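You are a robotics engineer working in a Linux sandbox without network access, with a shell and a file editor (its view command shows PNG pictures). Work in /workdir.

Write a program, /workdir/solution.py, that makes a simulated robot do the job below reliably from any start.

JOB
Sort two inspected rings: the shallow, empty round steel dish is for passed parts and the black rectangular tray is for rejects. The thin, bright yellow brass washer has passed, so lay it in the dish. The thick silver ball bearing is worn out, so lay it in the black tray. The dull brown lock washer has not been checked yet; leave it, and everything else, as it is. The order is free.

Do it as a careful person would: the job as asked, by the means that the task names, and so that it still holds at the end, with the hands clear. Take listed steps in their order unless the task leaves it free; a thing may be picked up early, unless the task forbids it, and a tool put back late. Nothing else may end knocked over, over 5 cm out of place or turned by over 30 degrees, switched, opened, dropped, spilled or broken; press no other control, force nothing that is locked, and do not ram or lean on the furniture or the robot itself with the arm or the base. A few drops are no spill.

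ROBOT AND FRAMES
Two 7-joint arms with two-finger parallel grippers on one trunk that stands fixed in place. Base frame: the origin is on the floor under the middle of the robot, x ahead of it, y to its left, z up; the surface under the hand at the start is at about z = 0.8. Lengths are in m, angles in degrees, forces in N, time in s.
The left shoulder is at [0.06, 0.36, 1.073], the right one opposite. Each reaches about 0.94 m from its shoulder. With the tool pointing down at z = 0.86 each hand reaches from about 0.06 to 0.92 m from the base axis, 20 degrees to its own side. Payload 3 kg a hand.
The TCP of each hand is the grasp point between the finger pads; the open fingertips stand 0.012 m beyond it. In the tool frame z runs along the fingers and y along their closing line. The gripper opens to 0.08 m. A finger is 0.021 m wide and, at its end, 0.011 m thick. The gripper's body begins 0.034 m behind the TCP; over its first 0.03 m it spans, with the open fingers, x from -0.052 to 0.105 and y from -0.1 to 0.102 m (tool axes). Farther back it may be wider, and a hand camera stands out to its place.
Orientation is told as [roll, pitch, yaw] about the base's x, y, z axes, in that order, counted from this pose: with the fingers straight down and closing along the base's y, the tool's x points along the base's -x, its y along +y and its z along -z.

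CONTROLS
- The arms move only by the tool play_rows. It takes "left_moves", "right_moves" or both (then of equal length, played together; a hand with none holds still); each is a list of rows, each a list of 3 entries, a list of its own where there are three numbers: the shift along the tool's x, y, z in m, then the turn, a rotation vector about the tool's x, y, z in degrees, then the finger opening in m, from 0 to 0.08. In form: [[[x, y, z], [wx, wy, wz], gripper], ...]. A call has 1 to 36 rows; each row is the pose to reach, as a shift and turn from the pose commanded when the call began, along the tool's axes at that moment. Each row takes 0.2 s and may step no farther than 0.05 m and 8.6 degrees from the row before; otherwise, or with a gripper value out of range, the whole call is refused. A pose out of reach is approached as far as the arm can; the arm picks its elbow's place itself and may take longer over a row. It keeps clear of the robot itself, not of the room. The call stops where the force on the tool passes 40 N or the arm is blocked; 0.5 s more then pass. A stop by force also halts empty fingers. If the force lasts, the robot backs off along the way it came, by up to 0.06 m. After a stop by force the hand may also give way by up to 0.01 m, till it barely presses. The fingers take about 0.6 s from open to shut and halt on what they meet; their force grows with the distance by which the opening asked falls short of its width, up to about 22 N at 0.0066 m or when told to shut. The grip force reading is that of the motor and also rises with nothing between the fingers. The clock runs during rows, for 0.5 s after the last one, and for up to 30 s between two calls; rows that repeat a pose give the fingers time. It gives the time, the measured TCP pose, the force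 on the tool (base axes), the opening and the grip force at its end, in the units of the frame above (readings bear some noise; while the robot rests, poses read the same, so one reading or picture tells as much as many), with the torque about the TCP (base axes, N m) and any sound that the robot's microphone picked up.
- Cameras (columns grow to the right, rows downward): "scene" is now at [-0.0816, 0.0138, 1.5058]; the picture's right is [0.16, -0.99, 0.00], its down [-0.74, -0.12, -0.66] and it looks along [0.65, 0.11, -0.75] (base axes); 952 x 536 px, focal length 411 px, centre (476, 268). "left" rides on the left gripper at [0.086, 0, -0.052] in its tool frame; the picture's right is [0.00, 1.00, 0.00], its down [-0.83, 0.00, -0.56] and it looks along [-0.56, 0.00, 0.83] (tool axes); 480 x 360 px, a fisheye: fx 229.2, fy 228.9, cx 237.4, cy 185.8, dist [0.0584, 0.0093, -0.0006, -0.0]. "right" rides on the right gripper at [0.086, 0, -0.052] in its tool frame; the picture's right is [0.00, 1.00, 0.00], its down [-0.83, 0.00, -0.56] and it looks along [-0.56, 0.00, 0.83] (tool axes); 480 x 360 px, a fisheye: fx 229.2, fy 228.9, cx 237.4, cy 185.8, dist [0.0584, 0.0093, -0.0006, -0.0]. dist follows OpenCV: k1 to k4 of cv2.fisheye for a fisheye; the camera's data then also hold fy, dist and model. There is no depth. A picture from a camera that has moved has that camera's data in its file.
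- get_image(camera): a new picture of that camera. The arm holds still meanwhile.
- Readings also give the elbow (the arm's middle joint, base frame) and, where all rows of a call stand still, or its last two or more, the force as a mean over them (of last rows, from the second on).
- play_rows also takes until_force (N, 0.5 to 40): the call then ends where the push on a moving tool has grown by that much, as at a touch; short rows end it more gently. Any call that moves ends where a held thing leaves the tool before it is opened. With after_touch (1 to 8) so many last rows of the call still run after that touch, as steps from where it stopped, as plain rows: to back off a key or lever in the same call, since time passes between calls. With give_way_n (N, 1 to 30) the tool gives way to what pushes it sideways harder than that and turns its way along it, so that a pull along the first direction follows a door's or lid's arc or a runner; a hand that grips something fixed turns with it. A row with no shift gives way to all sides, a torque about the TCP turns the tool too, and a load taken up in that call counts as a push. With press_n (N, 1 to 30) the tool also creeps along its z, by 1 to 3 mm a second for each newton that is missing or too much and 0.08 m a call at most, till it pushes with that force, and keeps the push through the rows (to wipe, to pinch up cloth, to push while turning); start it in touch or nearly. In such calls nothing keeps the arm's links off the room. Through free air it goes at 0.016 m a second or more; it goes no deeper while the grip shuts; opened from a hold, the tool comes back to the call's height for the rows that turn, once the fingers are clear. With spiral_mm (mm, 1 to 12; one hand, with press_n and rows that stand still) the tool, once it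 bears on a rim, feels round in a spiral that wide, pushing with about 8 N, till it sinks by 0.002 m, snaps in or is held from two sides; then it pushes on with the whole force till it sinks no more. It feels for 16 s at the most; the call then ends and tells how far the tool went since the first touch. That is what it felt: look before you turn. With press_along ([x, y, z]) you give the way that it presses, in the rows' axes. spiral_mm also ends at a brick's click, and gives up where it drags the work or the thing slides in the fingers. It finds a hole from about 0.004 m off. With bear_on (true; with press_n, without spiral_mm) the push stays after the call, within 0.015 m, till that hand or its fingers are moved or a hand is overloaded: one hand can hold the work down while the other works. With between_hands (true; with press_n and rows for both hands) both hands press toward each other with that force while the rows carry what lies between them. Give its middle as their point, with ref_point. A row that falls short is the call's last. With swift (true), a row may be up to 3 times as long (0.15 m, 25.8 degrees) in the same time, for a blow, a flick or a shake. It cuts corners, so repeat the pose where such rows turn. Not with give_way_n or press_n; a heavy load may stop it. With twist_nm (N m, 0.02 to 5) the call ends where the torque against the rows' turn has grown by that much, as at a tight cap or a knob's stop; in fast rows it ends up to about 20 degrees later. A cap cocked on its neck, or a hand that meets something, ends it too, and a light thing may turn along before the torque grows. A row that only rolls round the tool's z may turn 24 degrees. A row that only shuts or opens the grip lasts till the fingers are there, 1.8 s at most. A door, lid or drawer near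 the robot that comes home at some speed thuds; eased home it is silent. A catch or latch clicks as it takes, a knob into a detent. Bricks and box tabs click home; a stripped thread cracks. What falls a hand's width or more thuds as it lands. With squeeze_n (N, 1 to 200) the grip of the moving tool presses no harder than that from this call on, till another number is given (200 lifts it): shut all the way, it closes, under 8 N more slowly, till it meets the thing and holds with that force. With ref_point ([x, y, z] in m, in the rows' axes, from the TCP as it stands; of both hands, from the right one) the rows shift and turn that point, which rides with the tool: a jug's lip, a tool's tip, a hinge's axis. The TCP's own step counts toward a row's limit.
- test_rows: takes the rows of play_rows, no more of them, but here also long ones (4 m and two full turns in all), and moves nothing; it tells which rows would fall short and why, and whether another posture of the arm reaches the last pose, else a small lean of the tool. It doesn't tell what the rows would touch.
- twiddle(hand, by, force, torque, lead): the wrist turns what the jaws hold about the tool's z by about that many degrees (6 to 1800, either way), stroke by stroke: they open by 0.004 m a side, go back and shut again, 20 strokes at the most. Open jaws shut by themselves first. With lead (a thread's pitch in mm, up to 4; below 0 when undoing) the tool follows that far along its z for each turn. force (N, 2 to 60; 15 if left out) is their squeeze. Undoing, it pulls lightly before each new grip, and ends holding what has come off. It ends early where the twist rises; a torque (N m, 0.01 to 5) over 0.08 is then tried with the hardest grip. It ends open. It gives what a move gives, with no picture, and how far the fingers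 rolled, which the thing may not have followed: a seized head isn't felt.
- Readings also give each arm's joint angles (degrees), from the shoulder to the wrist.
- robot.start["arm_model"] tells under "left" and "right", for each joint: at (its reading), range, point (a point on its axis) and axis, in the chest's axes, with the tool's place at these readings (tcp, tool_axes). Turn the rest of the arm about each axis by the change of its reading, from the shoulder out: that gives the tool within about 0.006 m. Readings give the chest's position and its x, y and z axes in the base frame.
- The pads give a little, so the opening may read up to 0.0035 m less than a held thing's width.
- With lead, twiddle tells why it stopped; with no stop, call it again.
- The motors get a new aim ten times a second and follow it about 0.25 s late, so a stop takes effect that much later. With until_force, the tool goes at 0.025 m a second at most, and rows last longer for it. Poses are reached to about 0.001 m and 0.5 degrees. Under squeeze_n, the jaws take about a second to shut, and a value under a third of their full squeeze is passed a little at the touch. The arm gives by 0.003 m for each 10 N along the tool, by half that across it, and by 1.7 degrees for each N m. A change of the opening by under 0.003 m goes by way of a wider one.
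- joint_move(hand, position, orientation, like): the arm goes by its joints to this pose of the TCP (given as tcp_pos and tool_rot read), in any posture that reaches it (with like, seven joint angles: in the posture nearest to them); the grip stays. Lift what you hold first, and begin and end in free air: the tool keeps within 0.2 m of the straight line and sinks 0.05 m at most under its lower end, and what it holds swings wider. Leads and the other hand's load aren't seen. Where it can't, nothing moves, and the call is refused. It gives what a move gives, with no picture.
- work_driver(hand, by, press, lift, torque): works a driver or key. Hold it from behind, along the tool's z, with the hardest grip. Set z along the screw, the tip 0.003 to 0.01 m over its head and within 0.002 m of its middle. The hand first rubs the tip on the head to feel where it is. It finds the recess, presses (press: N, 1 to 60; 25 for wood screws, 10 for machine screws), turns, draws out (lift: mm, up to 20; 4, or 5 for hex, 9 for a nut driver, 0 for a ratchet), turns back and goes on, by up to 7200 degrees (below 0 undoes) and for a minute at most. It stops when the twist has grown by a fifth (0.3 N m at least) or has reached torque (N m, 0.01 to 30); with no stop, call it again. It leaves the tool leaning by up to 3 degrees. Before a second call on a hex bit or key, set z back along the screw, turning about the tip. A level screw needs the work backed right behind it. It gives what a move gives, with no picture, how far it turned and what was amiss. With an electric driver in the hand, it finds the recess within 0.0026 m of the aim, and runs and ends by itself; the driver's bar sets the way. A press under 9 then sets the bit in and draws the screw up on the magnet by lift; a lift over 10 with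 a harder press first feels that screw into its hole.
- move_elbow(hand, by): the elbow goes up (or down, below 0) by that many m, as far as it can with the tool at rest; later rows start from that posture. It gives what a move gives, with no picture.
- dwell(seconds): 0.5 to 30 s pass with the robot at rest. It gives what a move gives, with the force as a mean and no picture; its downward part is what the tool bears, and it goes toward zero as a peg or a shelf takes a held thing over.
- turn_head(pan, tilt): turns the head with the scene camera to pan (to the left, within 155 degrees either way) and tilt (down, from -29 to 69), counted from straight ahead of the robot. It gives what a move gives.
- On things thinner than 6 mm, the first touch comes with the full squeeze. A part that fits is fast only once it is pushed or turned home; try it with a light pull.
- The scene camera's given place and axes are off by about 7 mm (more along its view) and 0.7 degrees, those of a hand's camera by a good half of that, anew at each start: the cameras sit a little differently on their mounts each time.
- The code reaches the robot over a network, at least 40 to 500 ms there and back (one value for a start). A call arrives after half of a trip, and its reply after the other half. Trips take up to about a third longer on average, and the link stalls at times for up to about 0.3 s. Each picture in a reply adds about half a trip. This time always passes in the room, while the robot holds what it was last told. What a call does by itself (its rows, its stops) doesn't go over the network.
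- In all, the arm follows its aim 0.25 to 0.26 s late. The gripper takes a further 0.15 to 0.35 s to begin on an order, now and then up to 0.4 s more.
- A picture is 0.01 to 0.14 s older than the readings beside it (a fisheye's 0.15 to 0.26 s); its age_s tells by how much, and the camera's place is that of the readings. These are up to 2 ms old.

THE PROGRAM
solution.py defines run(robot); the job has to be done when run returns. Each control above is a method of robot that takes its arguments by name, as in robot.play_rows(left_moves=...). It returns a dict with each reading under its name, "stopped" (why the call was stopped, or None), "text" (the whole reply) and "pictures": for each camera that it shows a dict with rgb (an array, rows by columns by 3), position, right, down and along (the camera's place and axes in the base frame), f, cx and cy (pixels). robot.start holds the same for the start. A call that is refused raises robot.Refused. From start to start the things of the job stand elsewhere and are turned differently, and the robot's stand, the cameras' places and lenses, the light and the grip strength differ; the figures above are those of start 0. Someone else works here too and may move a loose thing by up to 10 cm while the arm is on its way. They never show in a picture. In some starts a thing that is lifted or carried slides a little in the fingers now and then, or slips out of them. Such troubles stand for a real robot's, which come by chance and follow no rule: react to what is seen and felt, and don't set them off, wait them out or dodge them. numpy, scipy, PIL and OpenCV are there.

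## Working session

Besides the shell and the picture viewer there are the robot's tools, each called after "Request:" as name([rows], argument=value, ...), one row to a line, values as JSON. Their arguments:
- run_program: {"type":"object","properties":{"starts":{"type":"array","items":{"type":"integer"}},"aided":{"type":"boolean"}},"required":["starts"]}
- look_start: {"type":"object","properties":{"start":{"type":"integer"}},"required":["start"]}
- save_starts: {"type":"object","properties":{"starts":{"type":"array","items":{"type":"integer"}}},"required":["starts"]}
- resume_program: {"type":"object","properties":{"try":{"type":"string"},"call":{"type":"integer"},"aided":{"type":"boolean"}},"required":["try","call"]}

Start 0 reads:
clock: 0.0
left_tcp_pos: [0.5873, 0.2535, 1.0916]
left_tool_rot: [0.0, 0.0, 0.0]
left_force: [0.1, 0.2, 0.0]
left_ft_torque: [0.03, -0.02, -0.01]
left_width: 0.0801
left_gripper_force: 0.1
left_joint angles: [4.4, -2.5, 7.0, 118.4, 0.3, 64.1, 11.2]
left_elbow: [0.1271, 0.3439, 1.3918]
right_tcp_pos: [0.5158, -0.2455, 1.0355]
right_tool_rot: [0.0, 0.0, 0.0]
right_force: [0.2, 1.3, 0.3]
right_ft_torque: [0.02, 0.0, 0.02]
right_width: 0.0801
right_gripper_force: 0.1
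right_joint angles: [7.4, -10.9, 6.5, 136.4, 1.5, 54.4, 13.0]
right_elbow: [0.0777, -0.3503, 1.3975]
chest position: [0.0002, -0.0001, 1.073]
chest axes: [[1.0, -0.0002, 0.0], [0.0002, 1.0, 0.0], [0.0, 0.0, 1.0]]
head pan, tilt: [9.5, 48.7]
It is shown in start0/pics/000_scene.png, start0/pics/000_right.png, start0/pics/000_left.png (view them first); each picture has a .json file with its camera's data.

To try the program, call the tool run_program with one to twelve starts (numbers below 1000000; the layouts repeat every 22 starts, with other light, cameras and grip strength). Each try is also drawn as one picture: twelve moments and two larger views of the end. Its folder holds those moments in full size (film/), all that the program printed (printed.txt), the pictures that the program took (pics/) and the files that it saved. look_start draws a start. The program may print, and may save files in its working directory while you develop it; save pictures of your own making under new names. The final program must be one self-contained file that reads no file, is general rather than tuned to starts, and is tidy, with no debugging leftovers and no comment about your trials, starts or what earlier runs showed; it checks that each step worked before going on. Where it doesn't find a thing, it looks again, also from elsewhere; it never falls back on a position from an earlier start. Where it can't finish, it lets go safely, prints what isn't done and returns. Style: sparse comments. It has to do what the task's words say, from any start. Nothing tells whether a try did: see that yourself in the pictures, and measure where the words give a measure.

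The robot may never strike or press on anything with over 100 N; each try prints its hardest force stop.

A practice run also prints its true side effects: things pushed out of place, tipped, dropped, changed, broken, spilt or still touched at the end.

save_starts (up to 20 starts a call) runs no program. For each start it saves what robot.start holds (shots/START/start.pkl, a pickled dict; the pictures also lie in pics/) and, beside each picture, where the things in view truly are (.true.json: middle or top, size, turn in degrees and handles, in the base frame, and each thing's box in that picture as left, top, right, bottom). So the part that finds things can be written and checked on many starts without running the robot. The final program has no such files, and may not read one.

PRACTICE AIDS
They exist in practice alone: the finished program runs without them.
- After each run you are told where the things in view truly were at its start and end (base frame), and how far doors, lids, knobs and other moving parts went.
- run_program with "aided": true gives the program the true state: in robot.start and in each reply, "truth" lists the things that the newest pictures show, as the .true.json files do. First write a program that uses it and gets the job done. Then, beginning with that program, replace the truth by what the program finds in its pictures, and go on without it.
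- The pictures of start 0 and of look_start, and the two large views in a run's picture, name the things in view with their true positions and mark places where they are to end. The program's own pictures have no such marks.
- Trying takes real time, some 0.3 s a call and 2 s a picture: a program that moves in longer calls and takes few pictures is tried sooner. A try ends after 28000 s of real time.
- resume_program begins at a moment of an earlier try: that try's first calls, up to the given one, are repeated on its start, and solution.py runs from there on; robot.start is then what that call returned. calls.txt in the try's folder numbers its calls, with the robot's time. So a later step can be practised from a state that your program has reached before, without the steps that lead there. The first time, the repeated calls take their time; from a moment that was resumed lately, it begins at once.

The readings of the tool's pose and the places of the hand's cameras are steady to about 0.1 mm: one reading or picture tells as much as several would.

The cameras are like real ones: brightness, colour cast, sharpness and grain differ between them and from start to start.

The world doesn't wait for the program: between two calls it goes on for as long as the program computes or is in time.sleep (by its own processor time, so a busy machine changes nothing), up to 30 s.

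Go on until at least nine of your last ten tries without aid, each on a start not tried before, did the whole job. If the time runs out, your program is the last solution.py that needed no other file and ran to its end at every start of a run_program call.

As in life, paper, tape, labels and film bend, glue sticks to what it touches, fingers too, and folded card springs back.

```bash
cd /workdir; ls -laR . | head -50; cat start0/pics/*.json; nproc; python3 -c "import cv2,scipy,numpy;print(cv2.__version__,scipy.__version__,numpy.__version__)"
```

```text
.:
total 16
drwxr-xr-x  4 agent agent 4096 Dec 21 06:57 .
drwxr-xr-x 22 root  root  4096 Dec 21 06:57 ..
drwxr-xr-x  2 agent agent 4096 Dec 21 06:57 pics
drwxr-xr-x  3 agent agent 4096 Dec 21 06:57 start0

./pics:
total 8
drwxr-xr-x 2 agent agent 4096 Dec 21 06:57 .
drwxr-xr-x 4 agent agent 4096 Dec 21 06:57 ..

./start0:
total 12
drwxr-xr-x 3 agent agent 4096 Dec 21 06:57 .
drwxr-xr-x 4 agent agent 4096 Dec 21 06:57 ..
drwxr-xr-x 2 agent agent 4096 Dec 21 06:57 pics

./start0/pics:
total 1220
drwxr-xr-x 2 agent agent   4096 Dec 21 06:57 .
drwxr-xr-x 3 agent agent   4096 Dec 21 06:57 ..
-rw-r--r-- 1 agent agent    265 Jan  1  1970 000_left.json
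-rw-r--r-- 1 agent agent 301561 Jan  1  1970 000_left.png
-rw-r--r-- 1 agent agent    269 Jan  1  1970 000_right.json
-rw-r--r-- 1 agent agent 247542 Jan  1  1970 000_right.png
-rw-r--r-- 1 agent agent    198 Jan  1  1970 000_scene.json
-rw-r--r-- 1 agent agent 674543 Jan  1  1970 000_scene.png
{"position": [0.5007, 0.2537, 1.1436], "right": [-0.0, 1.0, 0.0014], "down": [0.8264, -0.0008, 0.563], "along": [0.563, 0.0011, -0.8264], "f": 229.2, "cx": 237.4, "cy": 185.8, "fy": 228.9, "dist": [0.0584, 0.0093, -0.0006, -0.0], "model": "fisheye", "age_s": 0.208}{"position": [0.429, -0.2456, 1.0875], "right": [0.0001, 1.0, 0.0007], "down": [0.8266, -0.0006, 0.5627], "along": [0.5627, 0.0005, -0.8266], "f": 229.2, "cx": 237.4, "cy": 185.8, "fy": 228.9, "dist": [0.0584, 0.0093, -0.0006, -0.0], "model": "fisheye", "age_s": 0.195}{"position": [-0.0816, 0.0138, 1.5058], "right": [0.1644, -0.9864, 0.0], "down": [-0.7409, -0.1235, -0.6602], "along": [0.6512, 0.1085, -0.7511], "f": 411.1, "cx": 476.0, "cy": 268.0, "age_s": 0.05}2
4.12.0 1.16.1 2.3.5
```

View /workdir/start0/pics/000_scene.png

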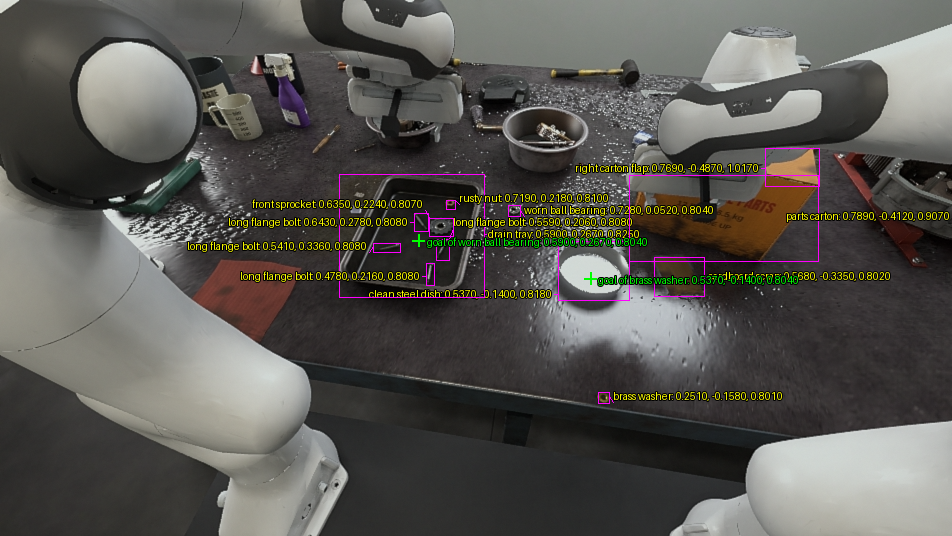

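View /workdir/start0/pics/000_right.png

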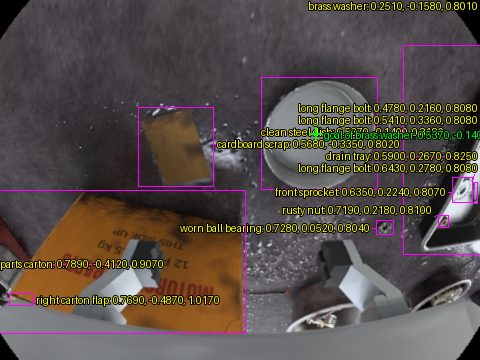

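View /workdir/start0/pics/000_left.png

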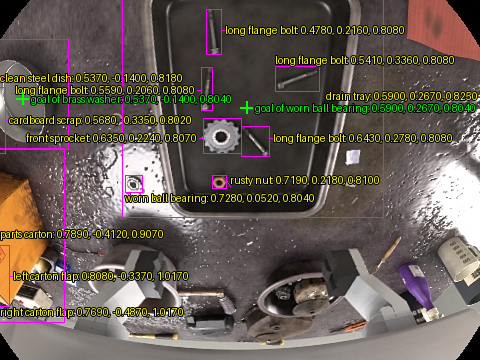

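Request:
save_starts(starts=[0,1,2,3,4,5,6,7,8,9,10,11,12,13,14,15,16,17,18,19])

```text
shots/0: start.pkl, pics/000_scene.true.json, pics/000_right.true.json, pics/000_left.true.json
shots/1: start.pkl, pics/000_scene.true.json, pics/000_right.true.json, pics/000_left.true.json
shots/2: start.pkl, pics/000_scene.true.json, pics/000_right.true.json, pics/000_left.true.json
shots/3: start.pkl, pics/000_scene.true.json, pics/000_right.true.json, pics/000_left.true.json
shots/4: start.pkl, pics/000_scene.true.json, pics/000_right.true.json, pics/000_left.true.json
shots/5: start.pkl, pics/000_scene.true.json, pics/000_right.true.json, pics/000_left.true.json
shots/6: start.pkl, pics/000_scene.true.json, pics/000_right.true.json, pics/000_left.true.json
shots/7: start.pkl, pics/000_scene.true.json, pics/000_right.true.json, pics/000_left.true.json
shots/8: start.pkl, pics/000_scene.true.json, pics/000_right.true.json, pics/000_left.true.json
shots/9: start.pkl, pics/000_scene.true.json, pics/000_right.true.json, pics/000_left.true.json
shots/10: start.pkl, pics/000_scene.true.json, pics/000_right.true.json, pics/000_left.true.json
shots/11: start.pkl, pics/000_scene.true.json, pics/000_right.true.json, pics/000_left.true.json
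shots/12: start.pkl, pics/000_scene.true.json, pics/000_right.true.json, pics/000_left.true.json
shots/13: start.pkl, pics/000_scene.true.json, pics/000_right.true.json, pics/000_left.true.json
shots/14: start.pkl, pics/000_scene.true.json, pics/000_right.true.json, pics/000_left.true.json
shots/15: start.pkl, pics/000_scene.true.json, pics/000_right.true.json, pics/000_left.true.json
shots/16: start.pkl, pics/000_scene.true.json, pics/000_right.true.json, pics/000_left.true.json
shots/17: start.pkl, pics/000_scene.true.json, pics/000_right.true.json, pics/000_left.true.json
shots/18: start.pkl, pics/000_scene.true.json, pics/000_right.true.json, pics/000_left.true.json
shots/19: start.pkl, pics/000_scene.true.json, pics/000_right.true.json, pics/000_left.true.json
```

```bash
cd /workdir; ls shots/0 shots/0/pics; cat shots/0/pics/000_scene.true.json; echo; python3 -c "
import pickle
d=pickle.load(open('shots/0/start.pkl','rb'))
for k,v in d.items():
    if k=='pictures':
        for c,p in v.items(): print(c,{a:(b if a!='rgb' else b.shape) for a,b in p.items()})
    else: print(k,':',v)
"
```

```text
shots/0:
pics
start.pkl

shots/0/pics:
000_left.json
000_left.png
000_left.true.json
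000_right.json
000_right.png
000_right.true.json
000_scene.json
000_scene.png
000_scene.true.json
{"time_s": 0.0, "things": [{"name": "brass washer", "centre": [0.251, -0.158, 0.801], "size": [0.019, 0.019, 0.002], "yaw": 70.0, "tilt": 0, "foot_top_z": [0.8, 0.802], "box": [598, 392, 609, 403]}, {"name": "soak dish", "top": [0.537, -0.14, 0.804], "size": [0.101, 0.101], "yaw": 168.0}, {"name": "worn ball bearing", "centre": [0.728, 0.052, 0.804], "size": [0.032, 0.032, 0.009], "yaw": -20.0, "tilt": 0, "foot_top_z": [0.8, 0.809], "box": [508, 205, 520, 216]}, {"name": "drain tray", "top": [0.59, 0.267, 0.804], "size": [0.228, 0.328], "yaw": -90.0}, {"name": "clean steel dish", "centre": [0.537, -0.14, 0.818], "size": [0.152, 0.148, 0.036], "yaw": 168.0, "tilt": 0, "foot_top_z": [0.8, 0.836], "box": [558, 241, 629, 300]}, {"name": "cardboard scrap", "centre": [0.568, -0.335, 0.802], "corners": [[0.629, -0.36, 0.8], [0.614, -0.287, 0.8], [0.506, -0.31, 0.8], [0.522, -0.383, 0.8]], "top_z": 0.803, "box": [654, 257, 704, 296]}, {"name": "drain tray", "centre": [0.59, 0.267, 0.825], "size": [0.27, 0.35, 0.05], "yaw": -90.0, "tilt": 0, "foot_top_z": [0.8, 0.85], "box": [339, 174, 484, 297]}, {"name": "long flange bolt", "centre": [0.559, 0.206, 0.808], "size": [0.062, 0.011, 0.012], "yaw": -9.0, "tilt": 30, "foot_top_z": [0.799, 0.818], "box": [436, 239, 449, 260]}, {"name": "front sprocket", "centre": [0.635, 0.224, 0.807], "size": [0.06, 0.06, 0.007], "yaw": -88.0, "tilt": 0, "foot_top_z": [0.804, 0.811], "box": [429, 218, 453, 236]}, {"name": "long flange bolt", "centre": [0.643, 0.278, 0.808], "size": [0.062, 0.011, 0.012], "yaw": 41.0, "tilt": 30, "foot_top_z": [0.799, 0.818], "box": [414, 213, 428, 231]}, {"name": "long flange bolt", "centre": [0.541, 0.336, 0.808], "size":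 [0.062, 0.011, 0.012], "yaw": -66.0, "tilt": 30, "foot_top_z": [0.799, 0.818], "box": [373, 243, 400, 252]}, {"name": "long flange bolt", "centre": [0.478, 0.216, 0.808], "size": [0.062, 0.011, 0.012], "yaw": 6.0, "tilt": 30, "foot_top_z": [0.799, 0.818], "box": [426, 263, 434, 285]}, {"name": "left carton flap", "centre": [0.808, -0.337, 1.017], "handles": [[0.791, -0.404, 1.018]], "moves": "turns", "axis": [-0.97, 0.25, 0.0], "pivot": [0.826, -0.267, 1.017], "now": -0.0, "shut_open": [0.0, 190.0]}, {"name": "rusty nut", "centre": [0.719, 0.218, 0.81], "size": [0.023, 0.023, 0.012], "yaw": -88.0, "tilt": 0, "foot_top_z": [0.804, 0.816], "box": [446, 200, 455, 209]}, {"name": "right carton flap", "centre": [0.769, -0.487, 1.017], "handles": [[0.787, -0.42, 1.018]], "moves": "turns", "axis": [0.97, -0.25, 0.0], "pivot": [0.751, -0.557, 1.017], "now": -0.0, "shut_open": [0.0, 190.0], "box": [765, 148, 819, 186]}, {"name": "parts carton", "centre": [0.789, -0.412, 0.907], "size": [0.225, 0.3, 0.215], "yaw": 166.0, "tilt": 0, "foot_top_z": [0.8, 1.015], "box": [629, 175, 818, 261]}]}
stopped : None
text : clock: 0.0
left_tcp_pos: [0.5873, 0.2535, 1.0916]
left_tool_rot: [0.0, 0.0, 0.0]
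left_force: [0.1, 0.2, 0.0]
left_ft_torque: [0.03, -0.02, -0.01]
left_width: 0.0801
left_gripper_force: 0.1
left_joint angles: [4.4, -2.5, 7.0, 118.4, 0.3, 64.1, 11.2]
left_elbow: [0.1271, 0.3439, 1.3918]
right_tcp_pos: [0.5158, -0.2455, 1.0355]
right_tool_rot: [0.0, 0.0, 0.0]
right_force: [0.2, 1.3, 0.3]
right_ft_torque: [0.02, 0.0, 0.02]
right_width: 0.0801
right_gripper_force: 0.1
right_joint angles: [7.4, -10.9, 6.5, 136.4, 1.5, 54.4, 13.0]
right_elbow: [0.0777, -0.3503, 1.3975]
chest position: [0.0002, -0.0001, 1.073]
chest axes: [[1.0, -0.0002, 0.0], [0.0002, 1.0, 0.0], [0.0, 0.0, 1.0]]
head pan, tilt: [9.5, 48.7]
clock : 0.0
left_tcp_pos : [0.5873, 0.2535, 1.0916]
left_tool_rot : [0.0, 0.0, 0.0]
left_force : [0.1, 0.2, 0.0]
left_ft_torque : [0.03, -0.02, -0.01]
left_width : 0.0801
left_gripper_force : 0.1
left_joint angles : [4.4, -2.5, 7.0, 118.4, 0.3, 64.1, 11.2]
left_elbow : [0.1271, 0.3439, 1.3918]
right_tcp_pos : [0.5158, -0.2455, 1.0355]
right_tool_rot : [0.0, 0.0, 0.0]
right_force : [0.2, 1.3, 0.3]
right_ft_torque : [0.02, 0.0, 0.02]
right_width : 0.0801
right_gripper_force : 0.1
right_joint angles : [7.4, -10.9, 6.5, 136.4, 1.5, 54.4, 13.0]
right_elbow : [0.0777, -0.3503, 1.3975]
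chest position : [0.0002, -0.0001, 1.073]
chest axes : [[1.0, -0.0002, 0.0], [0.0002, 1.0, 0.0], [0.0, 0.0, 1.0]]
head pan, tilt : [9.5, 48.7]
scene {'position': array([-0.0816,  0.0138,  1.5058]), 'right': array([ 0.1644, -0.9864,  0.    ]), 'down': array([-0.7409, -0.1235, -0.6602]), 'along': array([ 0.6512,  0.1085, -0.7511]), 'f': 411.1, 'cx': 476.0, 'cy': 268.0, 'age_s': 0.05, 'rgb': (536, 952, 3)}
right {'position': array([ 0.429 , -0.2456,  1.0875]), 'right': array([1.e-04, 1.e+00, 7.e-04]), 'down': array([ 8.266e-01, -6.000e-04,  5.627e-01]), 'along': array([ 5.627e-01,  5.000e-04, -8.266e-01]), 'f': 229.2, 'cx': 237.4, 'cy': 185.8, 'fy': 228.9, 'dist': array([ 0.0584,  0.0093, -0.0006, -0.    ]), 'model': 'fisheye', 'age_s': 0.195, 'rgb': (360, 480, 3)}
left {'position': array([0.5007, 0.2537, 1.1436]), 'right': array([-0.    ,  1.    ,  0.0014]), 'down': array([ 8.264e-01, -8.000e-04,  5.630e-01]), 'along': array([ 0.563 ,  0.0011, -0.8264]), 'f': 229.2, 'cx': 237.4, 'cy': 185.8, 'fy': 228.9, 'dist': array([ 0.0584,  0.0093, -0.0006, -0.    ]), 'model': 'fisheye', 'age_s': 0.208, 'rgb': (360, 480, 3)}
arm_model : {'left': {'at': [4.36, -2.52, 6.98, 118.44, 0.34, 64.06, 11.17], 'range': [[-164.0, 164.0], [-99.0, 99.0], [-164.0, 164.0], [6.0, 174.0], [-164.0, 164.0], [-33.0, 179.0], [-209.0, 119.0]], 'point': [[0.06, 0.36, 0.0], [0.06, 0.36, 0.0], [0.0462, 0.3611, 0.3157], [0.127, 0.3448, 0.3193], [0.501, 0.2704, 0.2255], [0.501, 0.2704, 0.2255], [0.5874, 0.2534, 0.1185]], 'axis': [[0.0, 0.0, -1.0], [0.076, 0.9971, 0.0], [0.0438, -0.0033, -0.999], [0.1964, 0.9805, 0.0053], [-0.8822, 0.1743, 0.4375], [0.1939, 0.981, 0.0001], [0.0, -0.0001, 1.0]], 'slides': [False, False, False, False, False, False, False], 'tcp': [0.5874, 0.2534, 0.0185], 'tool_axes': [[-1.0, 0.0002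, 0.0], [0.0002, 1.0, 0.0001], [0.0, 0.0001, -1.0]]}, 'right': {'at': [7.42, -10.89, 6.54, 136.39, 1.51, 54.45, 12.97], 'range': [[-164.0, 164.0], [-99.0, 99.0], [-164.0, 164.0], [6.0, 174.0], [-164.0, 164.0], [-33.0, 179.0], [-209.0, 119.0]], 'point': [[0.06, -0.36, 0.0], [0.06, -0.36, 0.0], [0.0008, -0.3677, 0.3103], [0.0794, -0.348, 0.3258], [0.4301, -0.2651, 0.1696], [0.4301, -0.2651, 0.1696], [0.5158, -0.2454, 0.0625]], 'axis': [[0.0, 0.0, 1.0], [-0.1291, 0.9916, 0.0], [-0.1873, -0.0244, 0.982], [-0.2391, 0.9708, -0.0215], [0.7928, 0.1824, -0.5816], [-0.2242, 0.9745, 0.0], [-0.0002, -0.0001, -1.0]], 'slides': [False, False, False, False, False, False, False], 'tcp': [0.5158, -0.2454, -0.0375], 'tool_axes': [[-1.0, 0.0002, 0.0002], [0.0002, 1.0, -0.0001], [-0.0002, -0.0001, -1.0]]}}
```

Request:
save_starts(starts=[20,21,22,23,24,25,26,27,28,29,30,31,32,33,34,35,36,37,38,39])

```text
shots/20: start.pkl, pics/000_scene.true.json, pics/000_right.true.json, pics/000_left.true.json
shots/21: start.pkl, pics/000_scene.true.json, pics/000_right.true.json, pics/000_left.true.json
shots/22: start.pkl, pics/000_scene.true.json, pics/000_right.true.json, pics/000_left.true.json
shots/23: start.pkl, pics/000_scene.true.json, pics/000_right.true.json, pics/000_left.true.json
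shots/24: start.pkl, pics/000_scene.true.json, pics/000_right.true.json, pics/000_left.true.json
shots/25: start.pkl, pics/000_scene.true.json, pics/000_right.true.json, pics/000_left.true.json
shots/26: start.pkl, pics/000_scene.true.json, pics/000_right.true.json, pics/000_left.true.json
shots/27: start.pkl, pics/000_scene.true.json, pics/000_right.true.json, pics/000_left.true.json
shots/28: start.pkl, pics/000_scene.true.json, pics/000_right.true.json, pics/000_left.true.json
shots/29: start.pkl, pics/000_scene.true.json, pics/000_right.true.json, pics/000_left.true.json
shots/30: start.pkl, pics/000_scene.true.json, pics/000_right.true.json, pics/000_left.true.json
shots/31: start.pkl, pics/000_scene.true.json, pics/000_right.true.json, pics/000_left.true.json
shots/32: start.pkl, pics/000_scene.true.json, pics/000_right.true.json, pics/000_left.true.json
shots/33: start.pkl, pics/000_scene.true.json, pics/000_right.true.json, pics/000_left.true.json
shots/34: start.pkl, pics/000_scene.true.json, pics/000_right.true.json, pics/000_left.true.json
shots/35: start.pkl, pics/000_scene.true.json, pics/000_right.true.json, pics/000_left.true.json
shots/36: start.pkl, pics/000_scene.true.json, pics/000_right.true.json, pics/000_left.true.json
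shots/37: start.pkl, pics/000_scene.true.json, pics/000_right.true.json, pics/000_left.true.json
shots/38: start.pkl, pics/000_scene.true.json, pics/000_right.true.json, pics/000_left.true.json
shots/39: start.pkl, pics/000_scene.true.json, pics/000_right.true.json, pics/000_left.true.json
```

```bash
cd /workdir; mkdir -p dev; cat > dev/common.py <<'E'
import pickle, json, numpy as np, cv2
def load(s):
    return pickle.load(open(f'/workdir/shots/{s}/start.pkl','rb'))
def truth(s):
    out={}
    for c in ('scene','left','right'):
        for t in json.load(open(f'/workdir/shots/{s}/pics/000_{c}.true.json'))['things']:
            key=(t['name'],tuple(t.get('centre',t.get('top',[]))))
            if key not in out: out[key]=dict(t,seen=[])
            if 'box' in t: out[key]['seen'].append(c)
    return list(out.values())
E
cd dev; python3 -c "
from common import *
for s in list(range(24)):
    d=load(s)
    print('---',s,d['left_tcp_pos'],d['left_tool_rot'],d['right_tcp_pos'],d['right_tool_rot'],d['head pan, tilt'],d['chest position'],d['pictures']['scene']['f'])
    oth=[]
    for t in truth(s):
        n=t['name']
        if any(k in n for k in ('washer','bearing','dish','tray')) and 'centre' in t: print('   ',n,t['centre'],t.get('size'),t.get('yaw'),t['seen'])
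        else: oth.append(n)
    print('    ',sorted(set(oth)))
"
```

```text
--- 0 [0.5873, 0.2535, 1.0916] [0.0, 0.0, 0.0] [0.5158, -0.2455, 1.0355] [0.0, 0.0, 0.0] [9.5, 48.7] [0.0002, -0.0001, 1.073] 411.1
    brass washer [0.251, -0.158, 0.801] [0.019, 0.019, 0.002] 70.0 ['scene', 'right']
    worn ball bearing [0.728, 0.052, 0.804] [0.032, 0.032, 0.009] -20.0 ['scene', 'left', 'right']
    clean steel dish [0.537, -0.14, 0.818] [0.152, 0.148, 0.036] 168.0 ['scene', 'left', 'right']
    drain tray [0.59, 0.267, 0.825] [0.27, 0.35, 0.05] -90.0 ['scene', 'left', 'right']
     ['cardboard scrap', 'drain tray', 'front sprocket', 'left carton flap', 'long flange bolt', 'parts carton', 'right carton flap', 'rusty nut', 'soak dish']
--- 1 [0.4862, 0.2439, 1.0992] [0.0, 0.0, 0.0] [0.6093, -0.2402, 1.0822] [0.0, 0.0, 0.0] [17.3, 52.2] [0.0001, 0.0002, 1.0731] 404.0
    brass washer [0.552, -0.056, 0.801] [0.019, 0.019, 0.002] 25.0 ['scene', 'left', 'right']
    worn ball bearing [0.465, -0.085, 0.804] [0.032, 0.032, 0.009] 163.0 ['scene', 'left', 'right']
    worn ball bearing inner race [0.465, -0.085, 0.804] None None ['scene', 'left', 'right']
    clean steel dish [0.831, -0.107, 0.818] [0.152, 0.148, 0.036] 162.0 ['scene', 'left', 'right']
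    drain tray [0.74, 0.267, 0.825] [0.27, 0.35, 0.05] -90.0 ['scene', 'left', 'right']
     ['cardboard scrap', 'drain tray', 'front sprocket', 'left carton flap', 'long flange bolt', 'parts carton', 'right carton flap', 'soak dish']
--- 2 [0.541, 0.2888, 1.1234] [0.0, 0.0, 0.0] [0.5198, -0.246, 1.1287] [0.0, 0.0, 0.0] [5.2, 41.6] [-0.0001, 0.0001, 1.0729] 371.8
    brass washer [0.703, -0.044, 0.801] [0.019, 0.019, 0.002] 87.0 ['left', 'right']
    worn ball bearing [0.622, -0.058, 0.804] [0.032, 0.032, 0.009] 132.0 ['scene', 'left', 'right']
    drain tray [0.69, 0.217, 0.825] [0.27, 0.35, 0.05] -90.0 ['scene', 'left', 'right']
    worn ball bearing inner race [0.622, -0.058, 0.804] None None ['left', 'right']
     ['cardboard scrap', 'drain tray', 'foil seal', 'front sprocket', 'left carton flap', 'long flange bolt', 'rusty nut', 'shop rag', 'soak dish']
--- 3 [0.5151, 0.1816, 1.0649] [0.0, 0.0, 0.0] [0.4823, -0.2543, 1.0947] [0.0, 0.0, 0.0] [-8.5, 40.1] [-0.0001, 0.0, 1.0729] 409.8
    brass washer [0.751, -0.041, 0.801] [0.019, 0.019, 0.002] 46.0 ['left']
    worn ball bearing [0.582, -0.168, 0.804] [0.032, 0.032, 0.009] -49.0 ['scene', 'left', 'right']
    worn ball bearing inner race [0.582, -0.168, 0.804] None None ['scene', 'left', 'right']
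    drain tray [0.74, 0.267, 0.825] [0.27, 0.35, 0.05] -90.0 ['scene', 'left', 'right']
    lock washer [0.75, 0.05, 0.801] [0.022, 0.022, 0.002] -90.0 ['left', 'right']
     ['cardboard scrap', 'drain tray', 'front sprocket', 'long flange bolt', 'rusty nut', 'soak dish']
--- 4 [0.5577, 0.13, 1.0643] [0.0, 0.0, 0.0] [0.5422, -0.3776, 1.0809] [0.0, 0.0, 0.0] [12.2, 39.6] [0.0001, 0.0002, 1.0729] 350.7
    brass washer [0.503, -0.138, 0.801] [0.019, 0.019, 0.002] -54.0 ['scene', 'left', 'right']
    worn ball bearing [0.516, -0.064, 0.804] [0.032, 0.032, 0.009] 171.0 ['scene', 'left', 'right']
    drain tray [0.74, 0.217, 0.825] [0.27, 0.35, 0.05] -90.0 ['scene', 'left', 'right']
    worn ball bearing inner race [0.516, -0.064, 0.804] None None ['scene', 'left', 'right']
    clean steel dish [0.668, -0.205, 0.818] [0.152, 0.148, 0.036] 44.0 ['scene', 'left', 'right']
    lock washer [0.75, 0.0, 0.801] [0.022, 0.022, 0.002] -90.0 ['left', 'right']
     ['cardboard scrap', 'drain tray', 'front sprocket', 'long flange bolt', 'right carton flap', 'rusty nut', 'soak dish']
--- 5 [0.4087, 0.0397, 1.0676] [0.0, 0.0, 0.0] [0.5783, -0.3864, 1.0821] [0.0, 0.0, 0.0] [1.4, 45.0] [-0.0001, 0.0, 1.0729] 376.2
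    brass washer [0.592, -0.335, 0.801] [0.019, 0.019, 0.002] 62.0 ['left', 'right']
    worn ball bearing [0.615, -0.227, 0.804] [0.032, 0.032, 0.009] 28.0 ['scene', 'left', 'right']
    worn ball bearing inner race [0.615, -0.227, 0.804] None None ['left', 'right']
    drain tray [0.618, 0.131, 0.825] [0.27, 0.35, 0.05] 84.0 ['scene', 'left', 'right']
    clean steel dish [0.777, -0.171, 0.818] [0.152, 0.148, 0.036] 110.0 ['scene', 'left', 'right']
     ['cardboard scrap', 'drain tray', 'front sprocket', 'left carton flap', 'long flange bolt', 'parts carton', 'right carton flap', 'rusty nut', 'soak dish']
--- 6 [0.5687, 0.2299, 1.0663] [0.0, 0.0, 0.0] [0.5322, -0.2893, 1.0805] [0.0, 0.0, 0.0] [18.9, 61.6] [0.0, -0.0, 1.0732] 324.7
    brass washer [0.382, -0.142, 0.801] [0.019, 0.019, 0.002] -125.0 ['scene', 'left', 'right']
    worn ball bearing [0.483, -0.096, 0.804] [0.032, 0.032, 0.009] 137.0 ['scene', 'left', 'right']
    drain tray [0.69, 0.267, 0.825] [0.27, 0.35, 0.05] -90.0 ['scene', 'left', 'right']
    worn ball bearing inner race [0.483, -0.096, 0.804] None None ['left', 'right']
    lock washer [0.7, 0.05, 0.801] [0.022, 0.022, 0.002] -90.0 ['left', 'right']
     ['cardboard scrap', 'drain tray', 'front sprocket', 'left carton flap', 'long flange bolt', 'right carton flap', 'rusty nut', 'soak dish']
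--- 7 [0.6486, 0.2541, 1.1345] [0.0, 0.0, 0.0] [0.5183, -0.255, 1.0274] [0.0, 0.0, 0.0] [22.5, 54.8] [-0.0001, 0.0001, 1.0728] 321.4
    brass washer [0.38, -0.025, 0.801] [0.019, 0.019, 0.002] 21.0 ['scene', 'left', 'right']
    worn ball bearing [0.734, 0.005, 0.804] [0.032, 0.032, 0.009] 114.0 ['scene', 'left', 'right']
    drain tray [0.64, 0.217, 0.825] [0.27, 0.35, 0.05] -90.0 ['scene', 'left', 'right']
    clean steel dish [0.761, -0.15, 0.818] [0.152, 0.148, 0.036] 139.0 ['scene', 'left', 'right']
    lock washer [0.65, 0.0, 0.801] [0.022, 0.022, 0.002] -90.0 ['left', 'right']
     ['cardboard scrap', 'drain tray', 'foil seal', 'front sprocket', 'left carton flap', 'long flange bolt', 'rusty nut', 'soak dish']
--- 8 [0.5624, 0.1135, 1.0734] [0.0, 0.0, 0.0] [0.5025, -0.31, 1.0718] [0.0, 0.0, 0.0] [3.4, 37.5] [-0.0, 0.0, 1.0729] 421.9
    brass washer [0.674, -0.194, 0.801] [0.019, 0.019, 0.002] 63.0 ['left', 'right']
    worn ball bearing [0.52, -0.176, 0.804] [0.032, 0.032, 0.009] 48.0 ['scene', 'left', 'right']
    drain tray [0.655, 0.212, 0.825] [0.27, 0.35, 0.05] 83.0 ['scene', 'left', 'right']
    worn ball bearing inner race [0.52, -0.176, 0.804] None None ['scene', 'left', 'right']
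    lock washer [0.7, 0.0, 0.801] [0.022, 0.022, 0.002] -90.0 ['left', 'right']
     ['cardboard scrap', 'drain tray', 'front sprocket', 'left carton flap', 'long flange bolt', 'right carton flap', 'rusty nut', 'soak dish']
--- 9 [0.6018, 0.208, 1.0378] [0.0, 0.0, 0.0] [0.4816, -0.2335, 1.0996] [0.0, 0.0, 0.0] [7.8, 41.5] [0.0, -0.0001, 1.0732] 352.0
    brass washer [0.435, -0.089, 0.801] [0.019, 0.019, 0.002] 174.0 ['scene', 'left', 'right']
    worn ball bearing [0.646, -0.102, 0.804] [0.032, 0.032, 0.009] -86.0 ['scene', 'left', 'right']
    drain tray [0.74, 0.217, 0.825] [0.27, 0.35, 0.05] -90.0 ['scene', 'left', 'right']
    lock washer [0.75, 0.0, 0.801] [0.022, 0.022, 0.002] -90.0 ['left']
    worn ball bearing inner race [0.646, -0.102, 0.804] None None ['left', 'right']
     ['cardboard scrap', 'drain tray', 'foil seal', 'front sprocket', 'hose clip piece', 'long flange bolt', 'rusty nut', 'soak dish']
--- 10 [0.542, 0.2179, 1.1033] [0.0, 0.0, 0.0] [0.4712, -0.2891, 1.1067] [0.0, 0.0, 0.0] [3.3, 50.1] [-0.0, -0.0002, 1.0729] 439.0
    brass washer [0.454, -0.078, 0.801] [0.019, 0.019, 0.002] 30.0 ['scene', 'left', 'right']
    worn ball bearing [0.591, -0.063, 0.804] [0.032, 0.032, 0.009] 159.0 ['scene', 'left', 'right']
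    drain tray [0.74, 0.167, 0.825] [0.27, 0.35, 0.05] -90.0 ['scene', 'left', 'right']
    worn ball bearing inner race [0.591, -0.063, 0.804] None None ['scene', 'left', 'right']
    clean steel dish [0.765, -0.183, 0.818] [0.152, 0.148, 0.036] -148.0 ['scene', 'left', 'right']
     ['cardboard scrap', 'drain tray', 'foil seal', 'front sprocket', 'long flange bolt', 'shop rag', 'soak dish']
--- 11 [0.5882, 0.147, 1.0626] [0.0, 0.0, 0.0] [0.4262, -0.3132, 1.0667] [0.0, 0.0, 0.0] [-7.5, 46.0] [0.0, 0.0, 1.0727] 347.7
    brass washer [0.545, -0.341, 0.801] [0.019, 0.019, 0.002] 94.0 ['left', 'right']
    worn ball bearing [0.452, -0.076, 0.804] [0.032, 0.032, 0.009] 140.0 ['scene', 'left', 'right']
    drain tray [0.653, 0.198, 0.825] [0.27, 0.35, 0.05] -174.0 ['scene', 'left', 'right']
    worn ball bearing inner race [0.452, -0.076, 0.804] None None ['scene', 'left', 'right']
    lock washer [0.75, -0.05, 0.801] [0.022, 0.022, 0.002] -90.0 ['left', 'right']
     ['cardboard scrap', 'drain tray', 'foil seal', 'front sprocket', 'long flange bolt', 'rusty nut', 'soak dish']
--- 12 [0.6208, 0.3132, 1.0679] [0.0, 0.0, 0.0] [0.5884, -0.2473, 1.1031] [0.0, 0.0, 0.0] [0.2, 41.6] [0.0001, -0.0, 1.0731] 355.5
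    brass washer [0.648, 0.002, 0.801] [0.019, 0.019, 0.002] -16.0 ['left', 'right']
    worn ball bearing [0.463, 0.03, 0.804] [0.032, 0.032, 0.009] -155.0 ['scene', 'left', 'right']
    drain tray [0.74, 0.267, 0.825] [0.27, 0.35, 0.05] -90.0 ['scene', 'left', 'right']
    clean steel dish [0.682, -0.179, 0.818] [0.152, 0.148, 0.036] 114.0 ['scene', 'left', 'right']
    lock washer [0.75, 0.05, 0.801] [0.022, 0.022, 0.002] -90.0 ['left', 'right']
     ['cardboard scrap', 'drain tray', 'foil seal', 'front sprocket', 'left carton flap', 'long flange bolt', 'rusty nut', 'soak dish']
--- 13 [0.6154, 0.1895, 1.0735] [0.0, 0.0, 0.0] [0.5653, -0.3424, 1.0646] [0.0, 0.0, 0.0] [19.7, 56.5] [0.0, 0.0, 1.0732] 335.9
    brass washer [0.606, -0.114, 0.801] [0.019, 0.019, 0.002] 101.0 ['left', 'right']
    worn ball bearing [0.546, -0.071, 0.804] [0.032, 0.032, 0.009] 150.0 ['scene', 'left', 'right']
    drain tray [0.696, 0.199, 0.825] [0.27, 0.35, 0.05] -88.0 ['scene', 'left', 'right']
    lock washer [0.75, 0.0, 0.801] [0.022, 0.022, 0.002] -90.0 ['left', 'right']
    worn ball bearing inner race [0.546, -0.071, 0.804] None None ['left', 'right']
    clean steel dish [0.787, -0.169, 0.818] [0.152, 0.148, 0.036] 140.0 ['scene', 'left', 'right']
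     ['cardboard scrap', 'drain tray', 'front sprocket', 'left carton flap', 'long flange bolt', 'rusty nut', 'soak dish']
--- 14 [0.6371, 0.1454, 1.1312] [0.0, 0.0, 0.0] [0.5257, -0.3529, 1.0747] [0.0, 0.0, 0.0] [-11.0, 56.3] [0.0, -0.0001, 1.0732] 424.7
    brass washer [0.55, -0.248, 0.801] [0.019, 0.019, 0.002] 42.0 ['scene', 'left', 'right']
    worn ball bearing [0.404, 0.007, 0.804] [0.032, 0.032, 0.009] 92.0 ['scene', 'left', 'right']
    drain tray [0.74, 0.167, 0.825] [0.27, 0.35, 0.05] -90.0 ['scene', 'left', 'right']
    clean steel dish [0.7, -0.161, 0.818] [0.152, 0.148, 0.036] -176.0 ['scene', 'left', 'right']
    lock washer [0.75, -0.05, 0.801] [0.022, 0.022, 0.002] -90.0 ['left']
    worn ball bearing inner race [0.404, 0.007, 0.804] None None ['scene', 'left', 'right']
     ['cardboard scrap', 'drain tray', 'foil seal', 'front sprocket', 'long flange bolt', 'rusty nut', 'soak dish']
--- 15 [0.6057, 0.2896, 1.0356] [0.0, 0.0, 0.0] [0.4469, -0.2703, 1.0841] [0.0, 0.0, 0.0] [6.5, 40.2] [0.0001, 0.0001, 1.073] 330.1
    brass washer [0.673, -0.062, 0.801] [0.019, 0.019, 0.002] 56.0 ['left', 'right']
    worn ball bearing [0.557, -0.071, 0.804] [0.032, 0.032, 0.009] 108.0 ['scene', 'left', 'right']
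    drain tray [0.74, 0.217, 0.825] [0.27, 0.35, 0.05] -90.0 ['scene', 'left', 'right']
    worn ball bearing inner race [0.557, -0.071, 0.804] None None ['left', 'right']
    lock washer [0.75, 0.0, 0.801] [0.022, 0.022, 0.002] -90.0 ['left']
     ['drain tray', 'foil seal', 'front sprocket', 'hose clip piece', 'long flange bolt', 'rusty nut', 'shop rag', 'soak dish']
--- 16 [0.5864, 0.1803, 1.0641] [0.0, 0.0, 0.0] [0.6026, -0.2418, 1.029] [0.0, 0.0, 0.0] [8.5, 50.9] [0.0001, -0.0001, 1.0732] 439.4
    brass washer [0.455, -0.056, 0.801] [0.019, 0.019, 0.002] 92.0 ['scene', 'left', 'right']
    worn ball bearing [0.501, -0.06, 0.804] [0.032, 0.032, 0.009] 144.0 ['scene', 'left', 'right']
    drain tray [0.74, 0.217, 0.825] [0.27, 0.35, 0.05] -90.0 ['scene', 'left', 'right']
    worn ball bearing inner race [0.501, -0.06, 0.804] None None ['scene', 'left', 'right']
    clean steel dish [0.856, -0.126, 0.818] [0.152, 0.148, 0.036] -4.0 ['scene', 'left', 'right']
    lock washer [0.75, 0.0, 0.801] [0.022, 0.022, 0.002] -90.0 ['scene', 'left', 'right']
     ['cardboard scrap', 'drain tray', 'front sprocket', 'left carton flap', 'long flange bolt', 'rusty nut', 'soak dish']
--- 17 [0.4785, 0.0804, 1.0418] [0.0, 0.0, 0.0] [0.4679, -0.2576, 1.0753] [0.0, 0.0, 0.0] [12.8, 46.4] [0.0001, 0.0001, 1.0729] 425.9
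    brass washer [0.491, -0.253, 0.801] [0.019, 0.019, 0.002] 158.0 ['scene', 'left', 'right']
    worn ball bearing [0.58, -0.17, 0.804] [0.032, 0.032, 0.009] 21.0 ['scene', 'left', 'right']
    worn ball bearing inner race [0.58, -0.17, 0.804] None None ['scene', 'left', 'right']
    drain tray [0.619, 0.252, 0.825] [0.27, 0.35, 0.05] -77.0 ['scene', 'left', 'right']
    lock washer [0.7, 0.05, 0.801] [0.022, 0.022, 0.002] -90.0 ['left', 'right']
    clean steel dish [0.757, -0.118, 0.818] [0.152, 0.148, 0.036] -37.0 ['scene', 'left', 'right']
     ['cardboard scrap', 'drain tray', 'front sprocket', 'long flange bolt', 'rusty nut', 'soak dish']
--- 18 [0.5824, 0.1966, 1.1006] [0.0, 0.0, 0.0] [0.5918, -0.2697, 1.1163] [0.0, 0.0, 0.0] [17.2, 46.5] [-0.0002, 0.0002, 1.0729] 378.0
    brass washer [0.519, -0.141, 0.801] [0.019, 0.019, 0.002] 58.0 ['scene', 'left', 'right']
    worn ball bearing [0.456, -0.034, 0.804] [0.032, 0.032, 0.009] 1.0 ['scene', 'left', 'right']
    drain tray [0.592, 0.305, 0.825] [0.27, 0.35, 0.05] -100.0 ['scene', 'left', 'right']
    lock washer [0.65, 0.1, 0.801] [0.022, 0.022, 0.002] -90.0 ['left', 'right']
     ['cardboard scrap', 'drain tray', 'front sprocket', 'left carton flap', 'long flange bolt', 'parts carton', 'right carton flap', 'rusty nut', 'soak dish']
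--- 19 [0.623, 0.1712, 1.0745] [0.0, 0.0, 0.0] [0.5702, -0.2469, 1.0282] [0.0, 0.0, 0.0] [11.9, 55.8] [0.0001, 0.0001, 1.0729] 399.7
    brass washer [0.442, -0.16, 0.801] [0.019, 0.019, 0.002] -52.0 ['scene', 'left', 'right']
    worn ball bearing [0.41, 0.134, 0.804] [0.032, 0.032, 0.009] 98.0 ['scene', 'left', 'right']
    clean steel dish [0.613, -0.276, 0.818] [0.152, 0.148, 0.036] 136.0 ['scene', 'left', 'right']
    drain tray [0.69, 0.167, 0.825] [0.27, 0.35, 0.05] -90.0 ['scene', 'left', 'right']
    lock washer [0.7, -0.05, 0.801] [0.022, 0.022, 0.002] -90.0 ['left', 'right']
    worn ball bearing inner race [0.41, 0.134, 0.804] None None ['scene', 'left', 'right']
     ['cardboard scrap', 'drain tray', 'foil seal', 'front sprocket', 'long flange bolt', 'rusty nut', 'soak dish']
--- 20 [0.6388, 0.1674, 1.0364] [0.0, 0.0, 0.0] [0.6139, -0.3086, 1.0953] [0.0, 0.0, 0.0] [-1.3, 47.6] [-0.0, 0.0001, 1.073] 396.4
    brass washer [0.5, -0.28, 0.801] [0.019, 0.019, 0.002] -148.0 ['scene', 'left', 'right']
    worn ball bearing [0.415, -0.041, 0.804] [0.032, 0.032, 0.009] 169.0 ['scene', 'left', 'right']
    drain tray [0.582, 0.201, 0.825] [0.27, 0.35, 0.05] -88.0 ['scene', 'left', 'right']
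    lock washer [0.65, 0.0, 0.801] [0.022, 0.022, 0.002] -90.0 ['left', 'right']
     ['cardboard scrap', 'dowel pin', 'drain tray', 'front sprocket', 'left carton flap', 'long flange bolt', 'right carton flap', 'rusty nut', 'soak dish']
--- 21 [0.4852, 0.2391, 1.074] [0.0, 0.0, 0.0] [0.6619, -0.1289, 1.0766] [0.0, 0.0, 0.0] [21.7, 54.6] [-0.0, 0.0002, 1.0731] 353.7
    brass washer [0.542, -0.117, 0.801] [0.019, 0.019, 0.002] -107.0 ['scene', 'left', 'right']
    worn ball bearing [0.47, 0.083, 0.804] [0.032, 0.032, 0.009] 61.0 ['scene', 'left', 'right']
    drain tray [0.546, 0.327, 0.825] [0.27, 0.35, 0.05] -89.0 ['scene', 'left', 'right']
    clean steel dish [0.63, 0.013, 0.818] [0.152, 0.148, 0.036] -67.0 ['scene', 'left', 'right']
    lock washer [0.6, 0.15, 0.801] [0.022, 0.022, 0.002] -90.0 ['left', 'right']
     ['cardboard scrap', 'drain tray', 'front sprocket', 'left carton flap', 'long flange bolt', 'parts carton', 'right carton flap', 'soak dish']
--- 22 [0.5134, 0.2307, 1.0961] [0.0, 0.0, 0.0] [0.5206, -0.2738, 1.0862] [0.0, 0.0, 0.0] [-2.6, 52.7] [0.0001, -0.0, 1.0729] 424.4
    brass washer [0.251, -0.158, 0.801] [0.019, 0.019, 0.002] 70.0 ['scene', 'left', 'right']
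    worn ball bearing [0.728, 0.052, 0.804] [0.032, 0.032, 0.009] -20.0 ['scene', 'left', 'right']
    drain tray [0.59, 0.267, 0.825] [0.27, 0.35, 0.05] -90.0 ['scene', 'left', 'right']
    clean steel dish [0.537, -0.14, 0.818] [0.152, 0.148, 0.036] 168.0 ['scene', 'left', 'right']
    lock washer [0.6, 0.05, 0.801] [0.022, 0.022, 0.002] -90.0 ['scene', 'left', 'right']
     ['cardboard scrap', 'drain tray', 'front sprocket', 'left carton flap', 'long flange bolt', 'right carton flap', 'rusty nut', 'soak dish']
--- 23 [0.5346, 0.1581, 1.1095] [0.0, 0.0, 0.0] [0.5439, -0.2775, 1.1097] [0.0, 0.0, 0.0] [8.8, 38.7] [-0.0002, -0.0, 1.073] 410.8
    brass washer [0.552, -0.056, 0.801] [0.019, 0.019, 0.002] 25.0 ['scene', 'left', 'right']
    worn ball bearing [0.465, -0.085, 0.804] [0.032, 0.032, 0.009] 163.0 ['scene', 'left', 'right']
    worn ball bearing inner race [0.465, -0.085, 0.804] None None ['scene', 'left', 'right']
    drain tray [0.74, 0.267, 0.825] [0.27, 0.35, 0.05] -90.0 ['scene', 'left', 'right']
    lock washer [0.75, 0.05, 0.801] [0.022, 0.022, 0.002] -90.0 ['left', 'right']
    clean steel dish [0.831, -0.107, 0.818] [0.152, 0.148, 0.036] 162.0 ['scene', 'left', 'right']
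     ['cardboard scrap', 'drain tray', 'front sprocket', 'left carton flap', 'long flange bolt', 'right carton flap', 'soak dish']
```

```bash
cd /workdir/dev; python3 -c "
from common import *
for g in range(6):
    ims=[]
    for s in range(g*4,g*4+4):
        d=load(s); im=d['pictures']['scene']['rgb'][:,:,::-1].copy(); cv2.putText(im,str(s),(10,30),0,1,(0,255,0),2); ims.append(im)
    cv2.imwrite(f'm{g}.png',np.vstack([np.hstack(ims[:2]),np.hstack(ims[2:])]))
"
```

```text
(no output)
```

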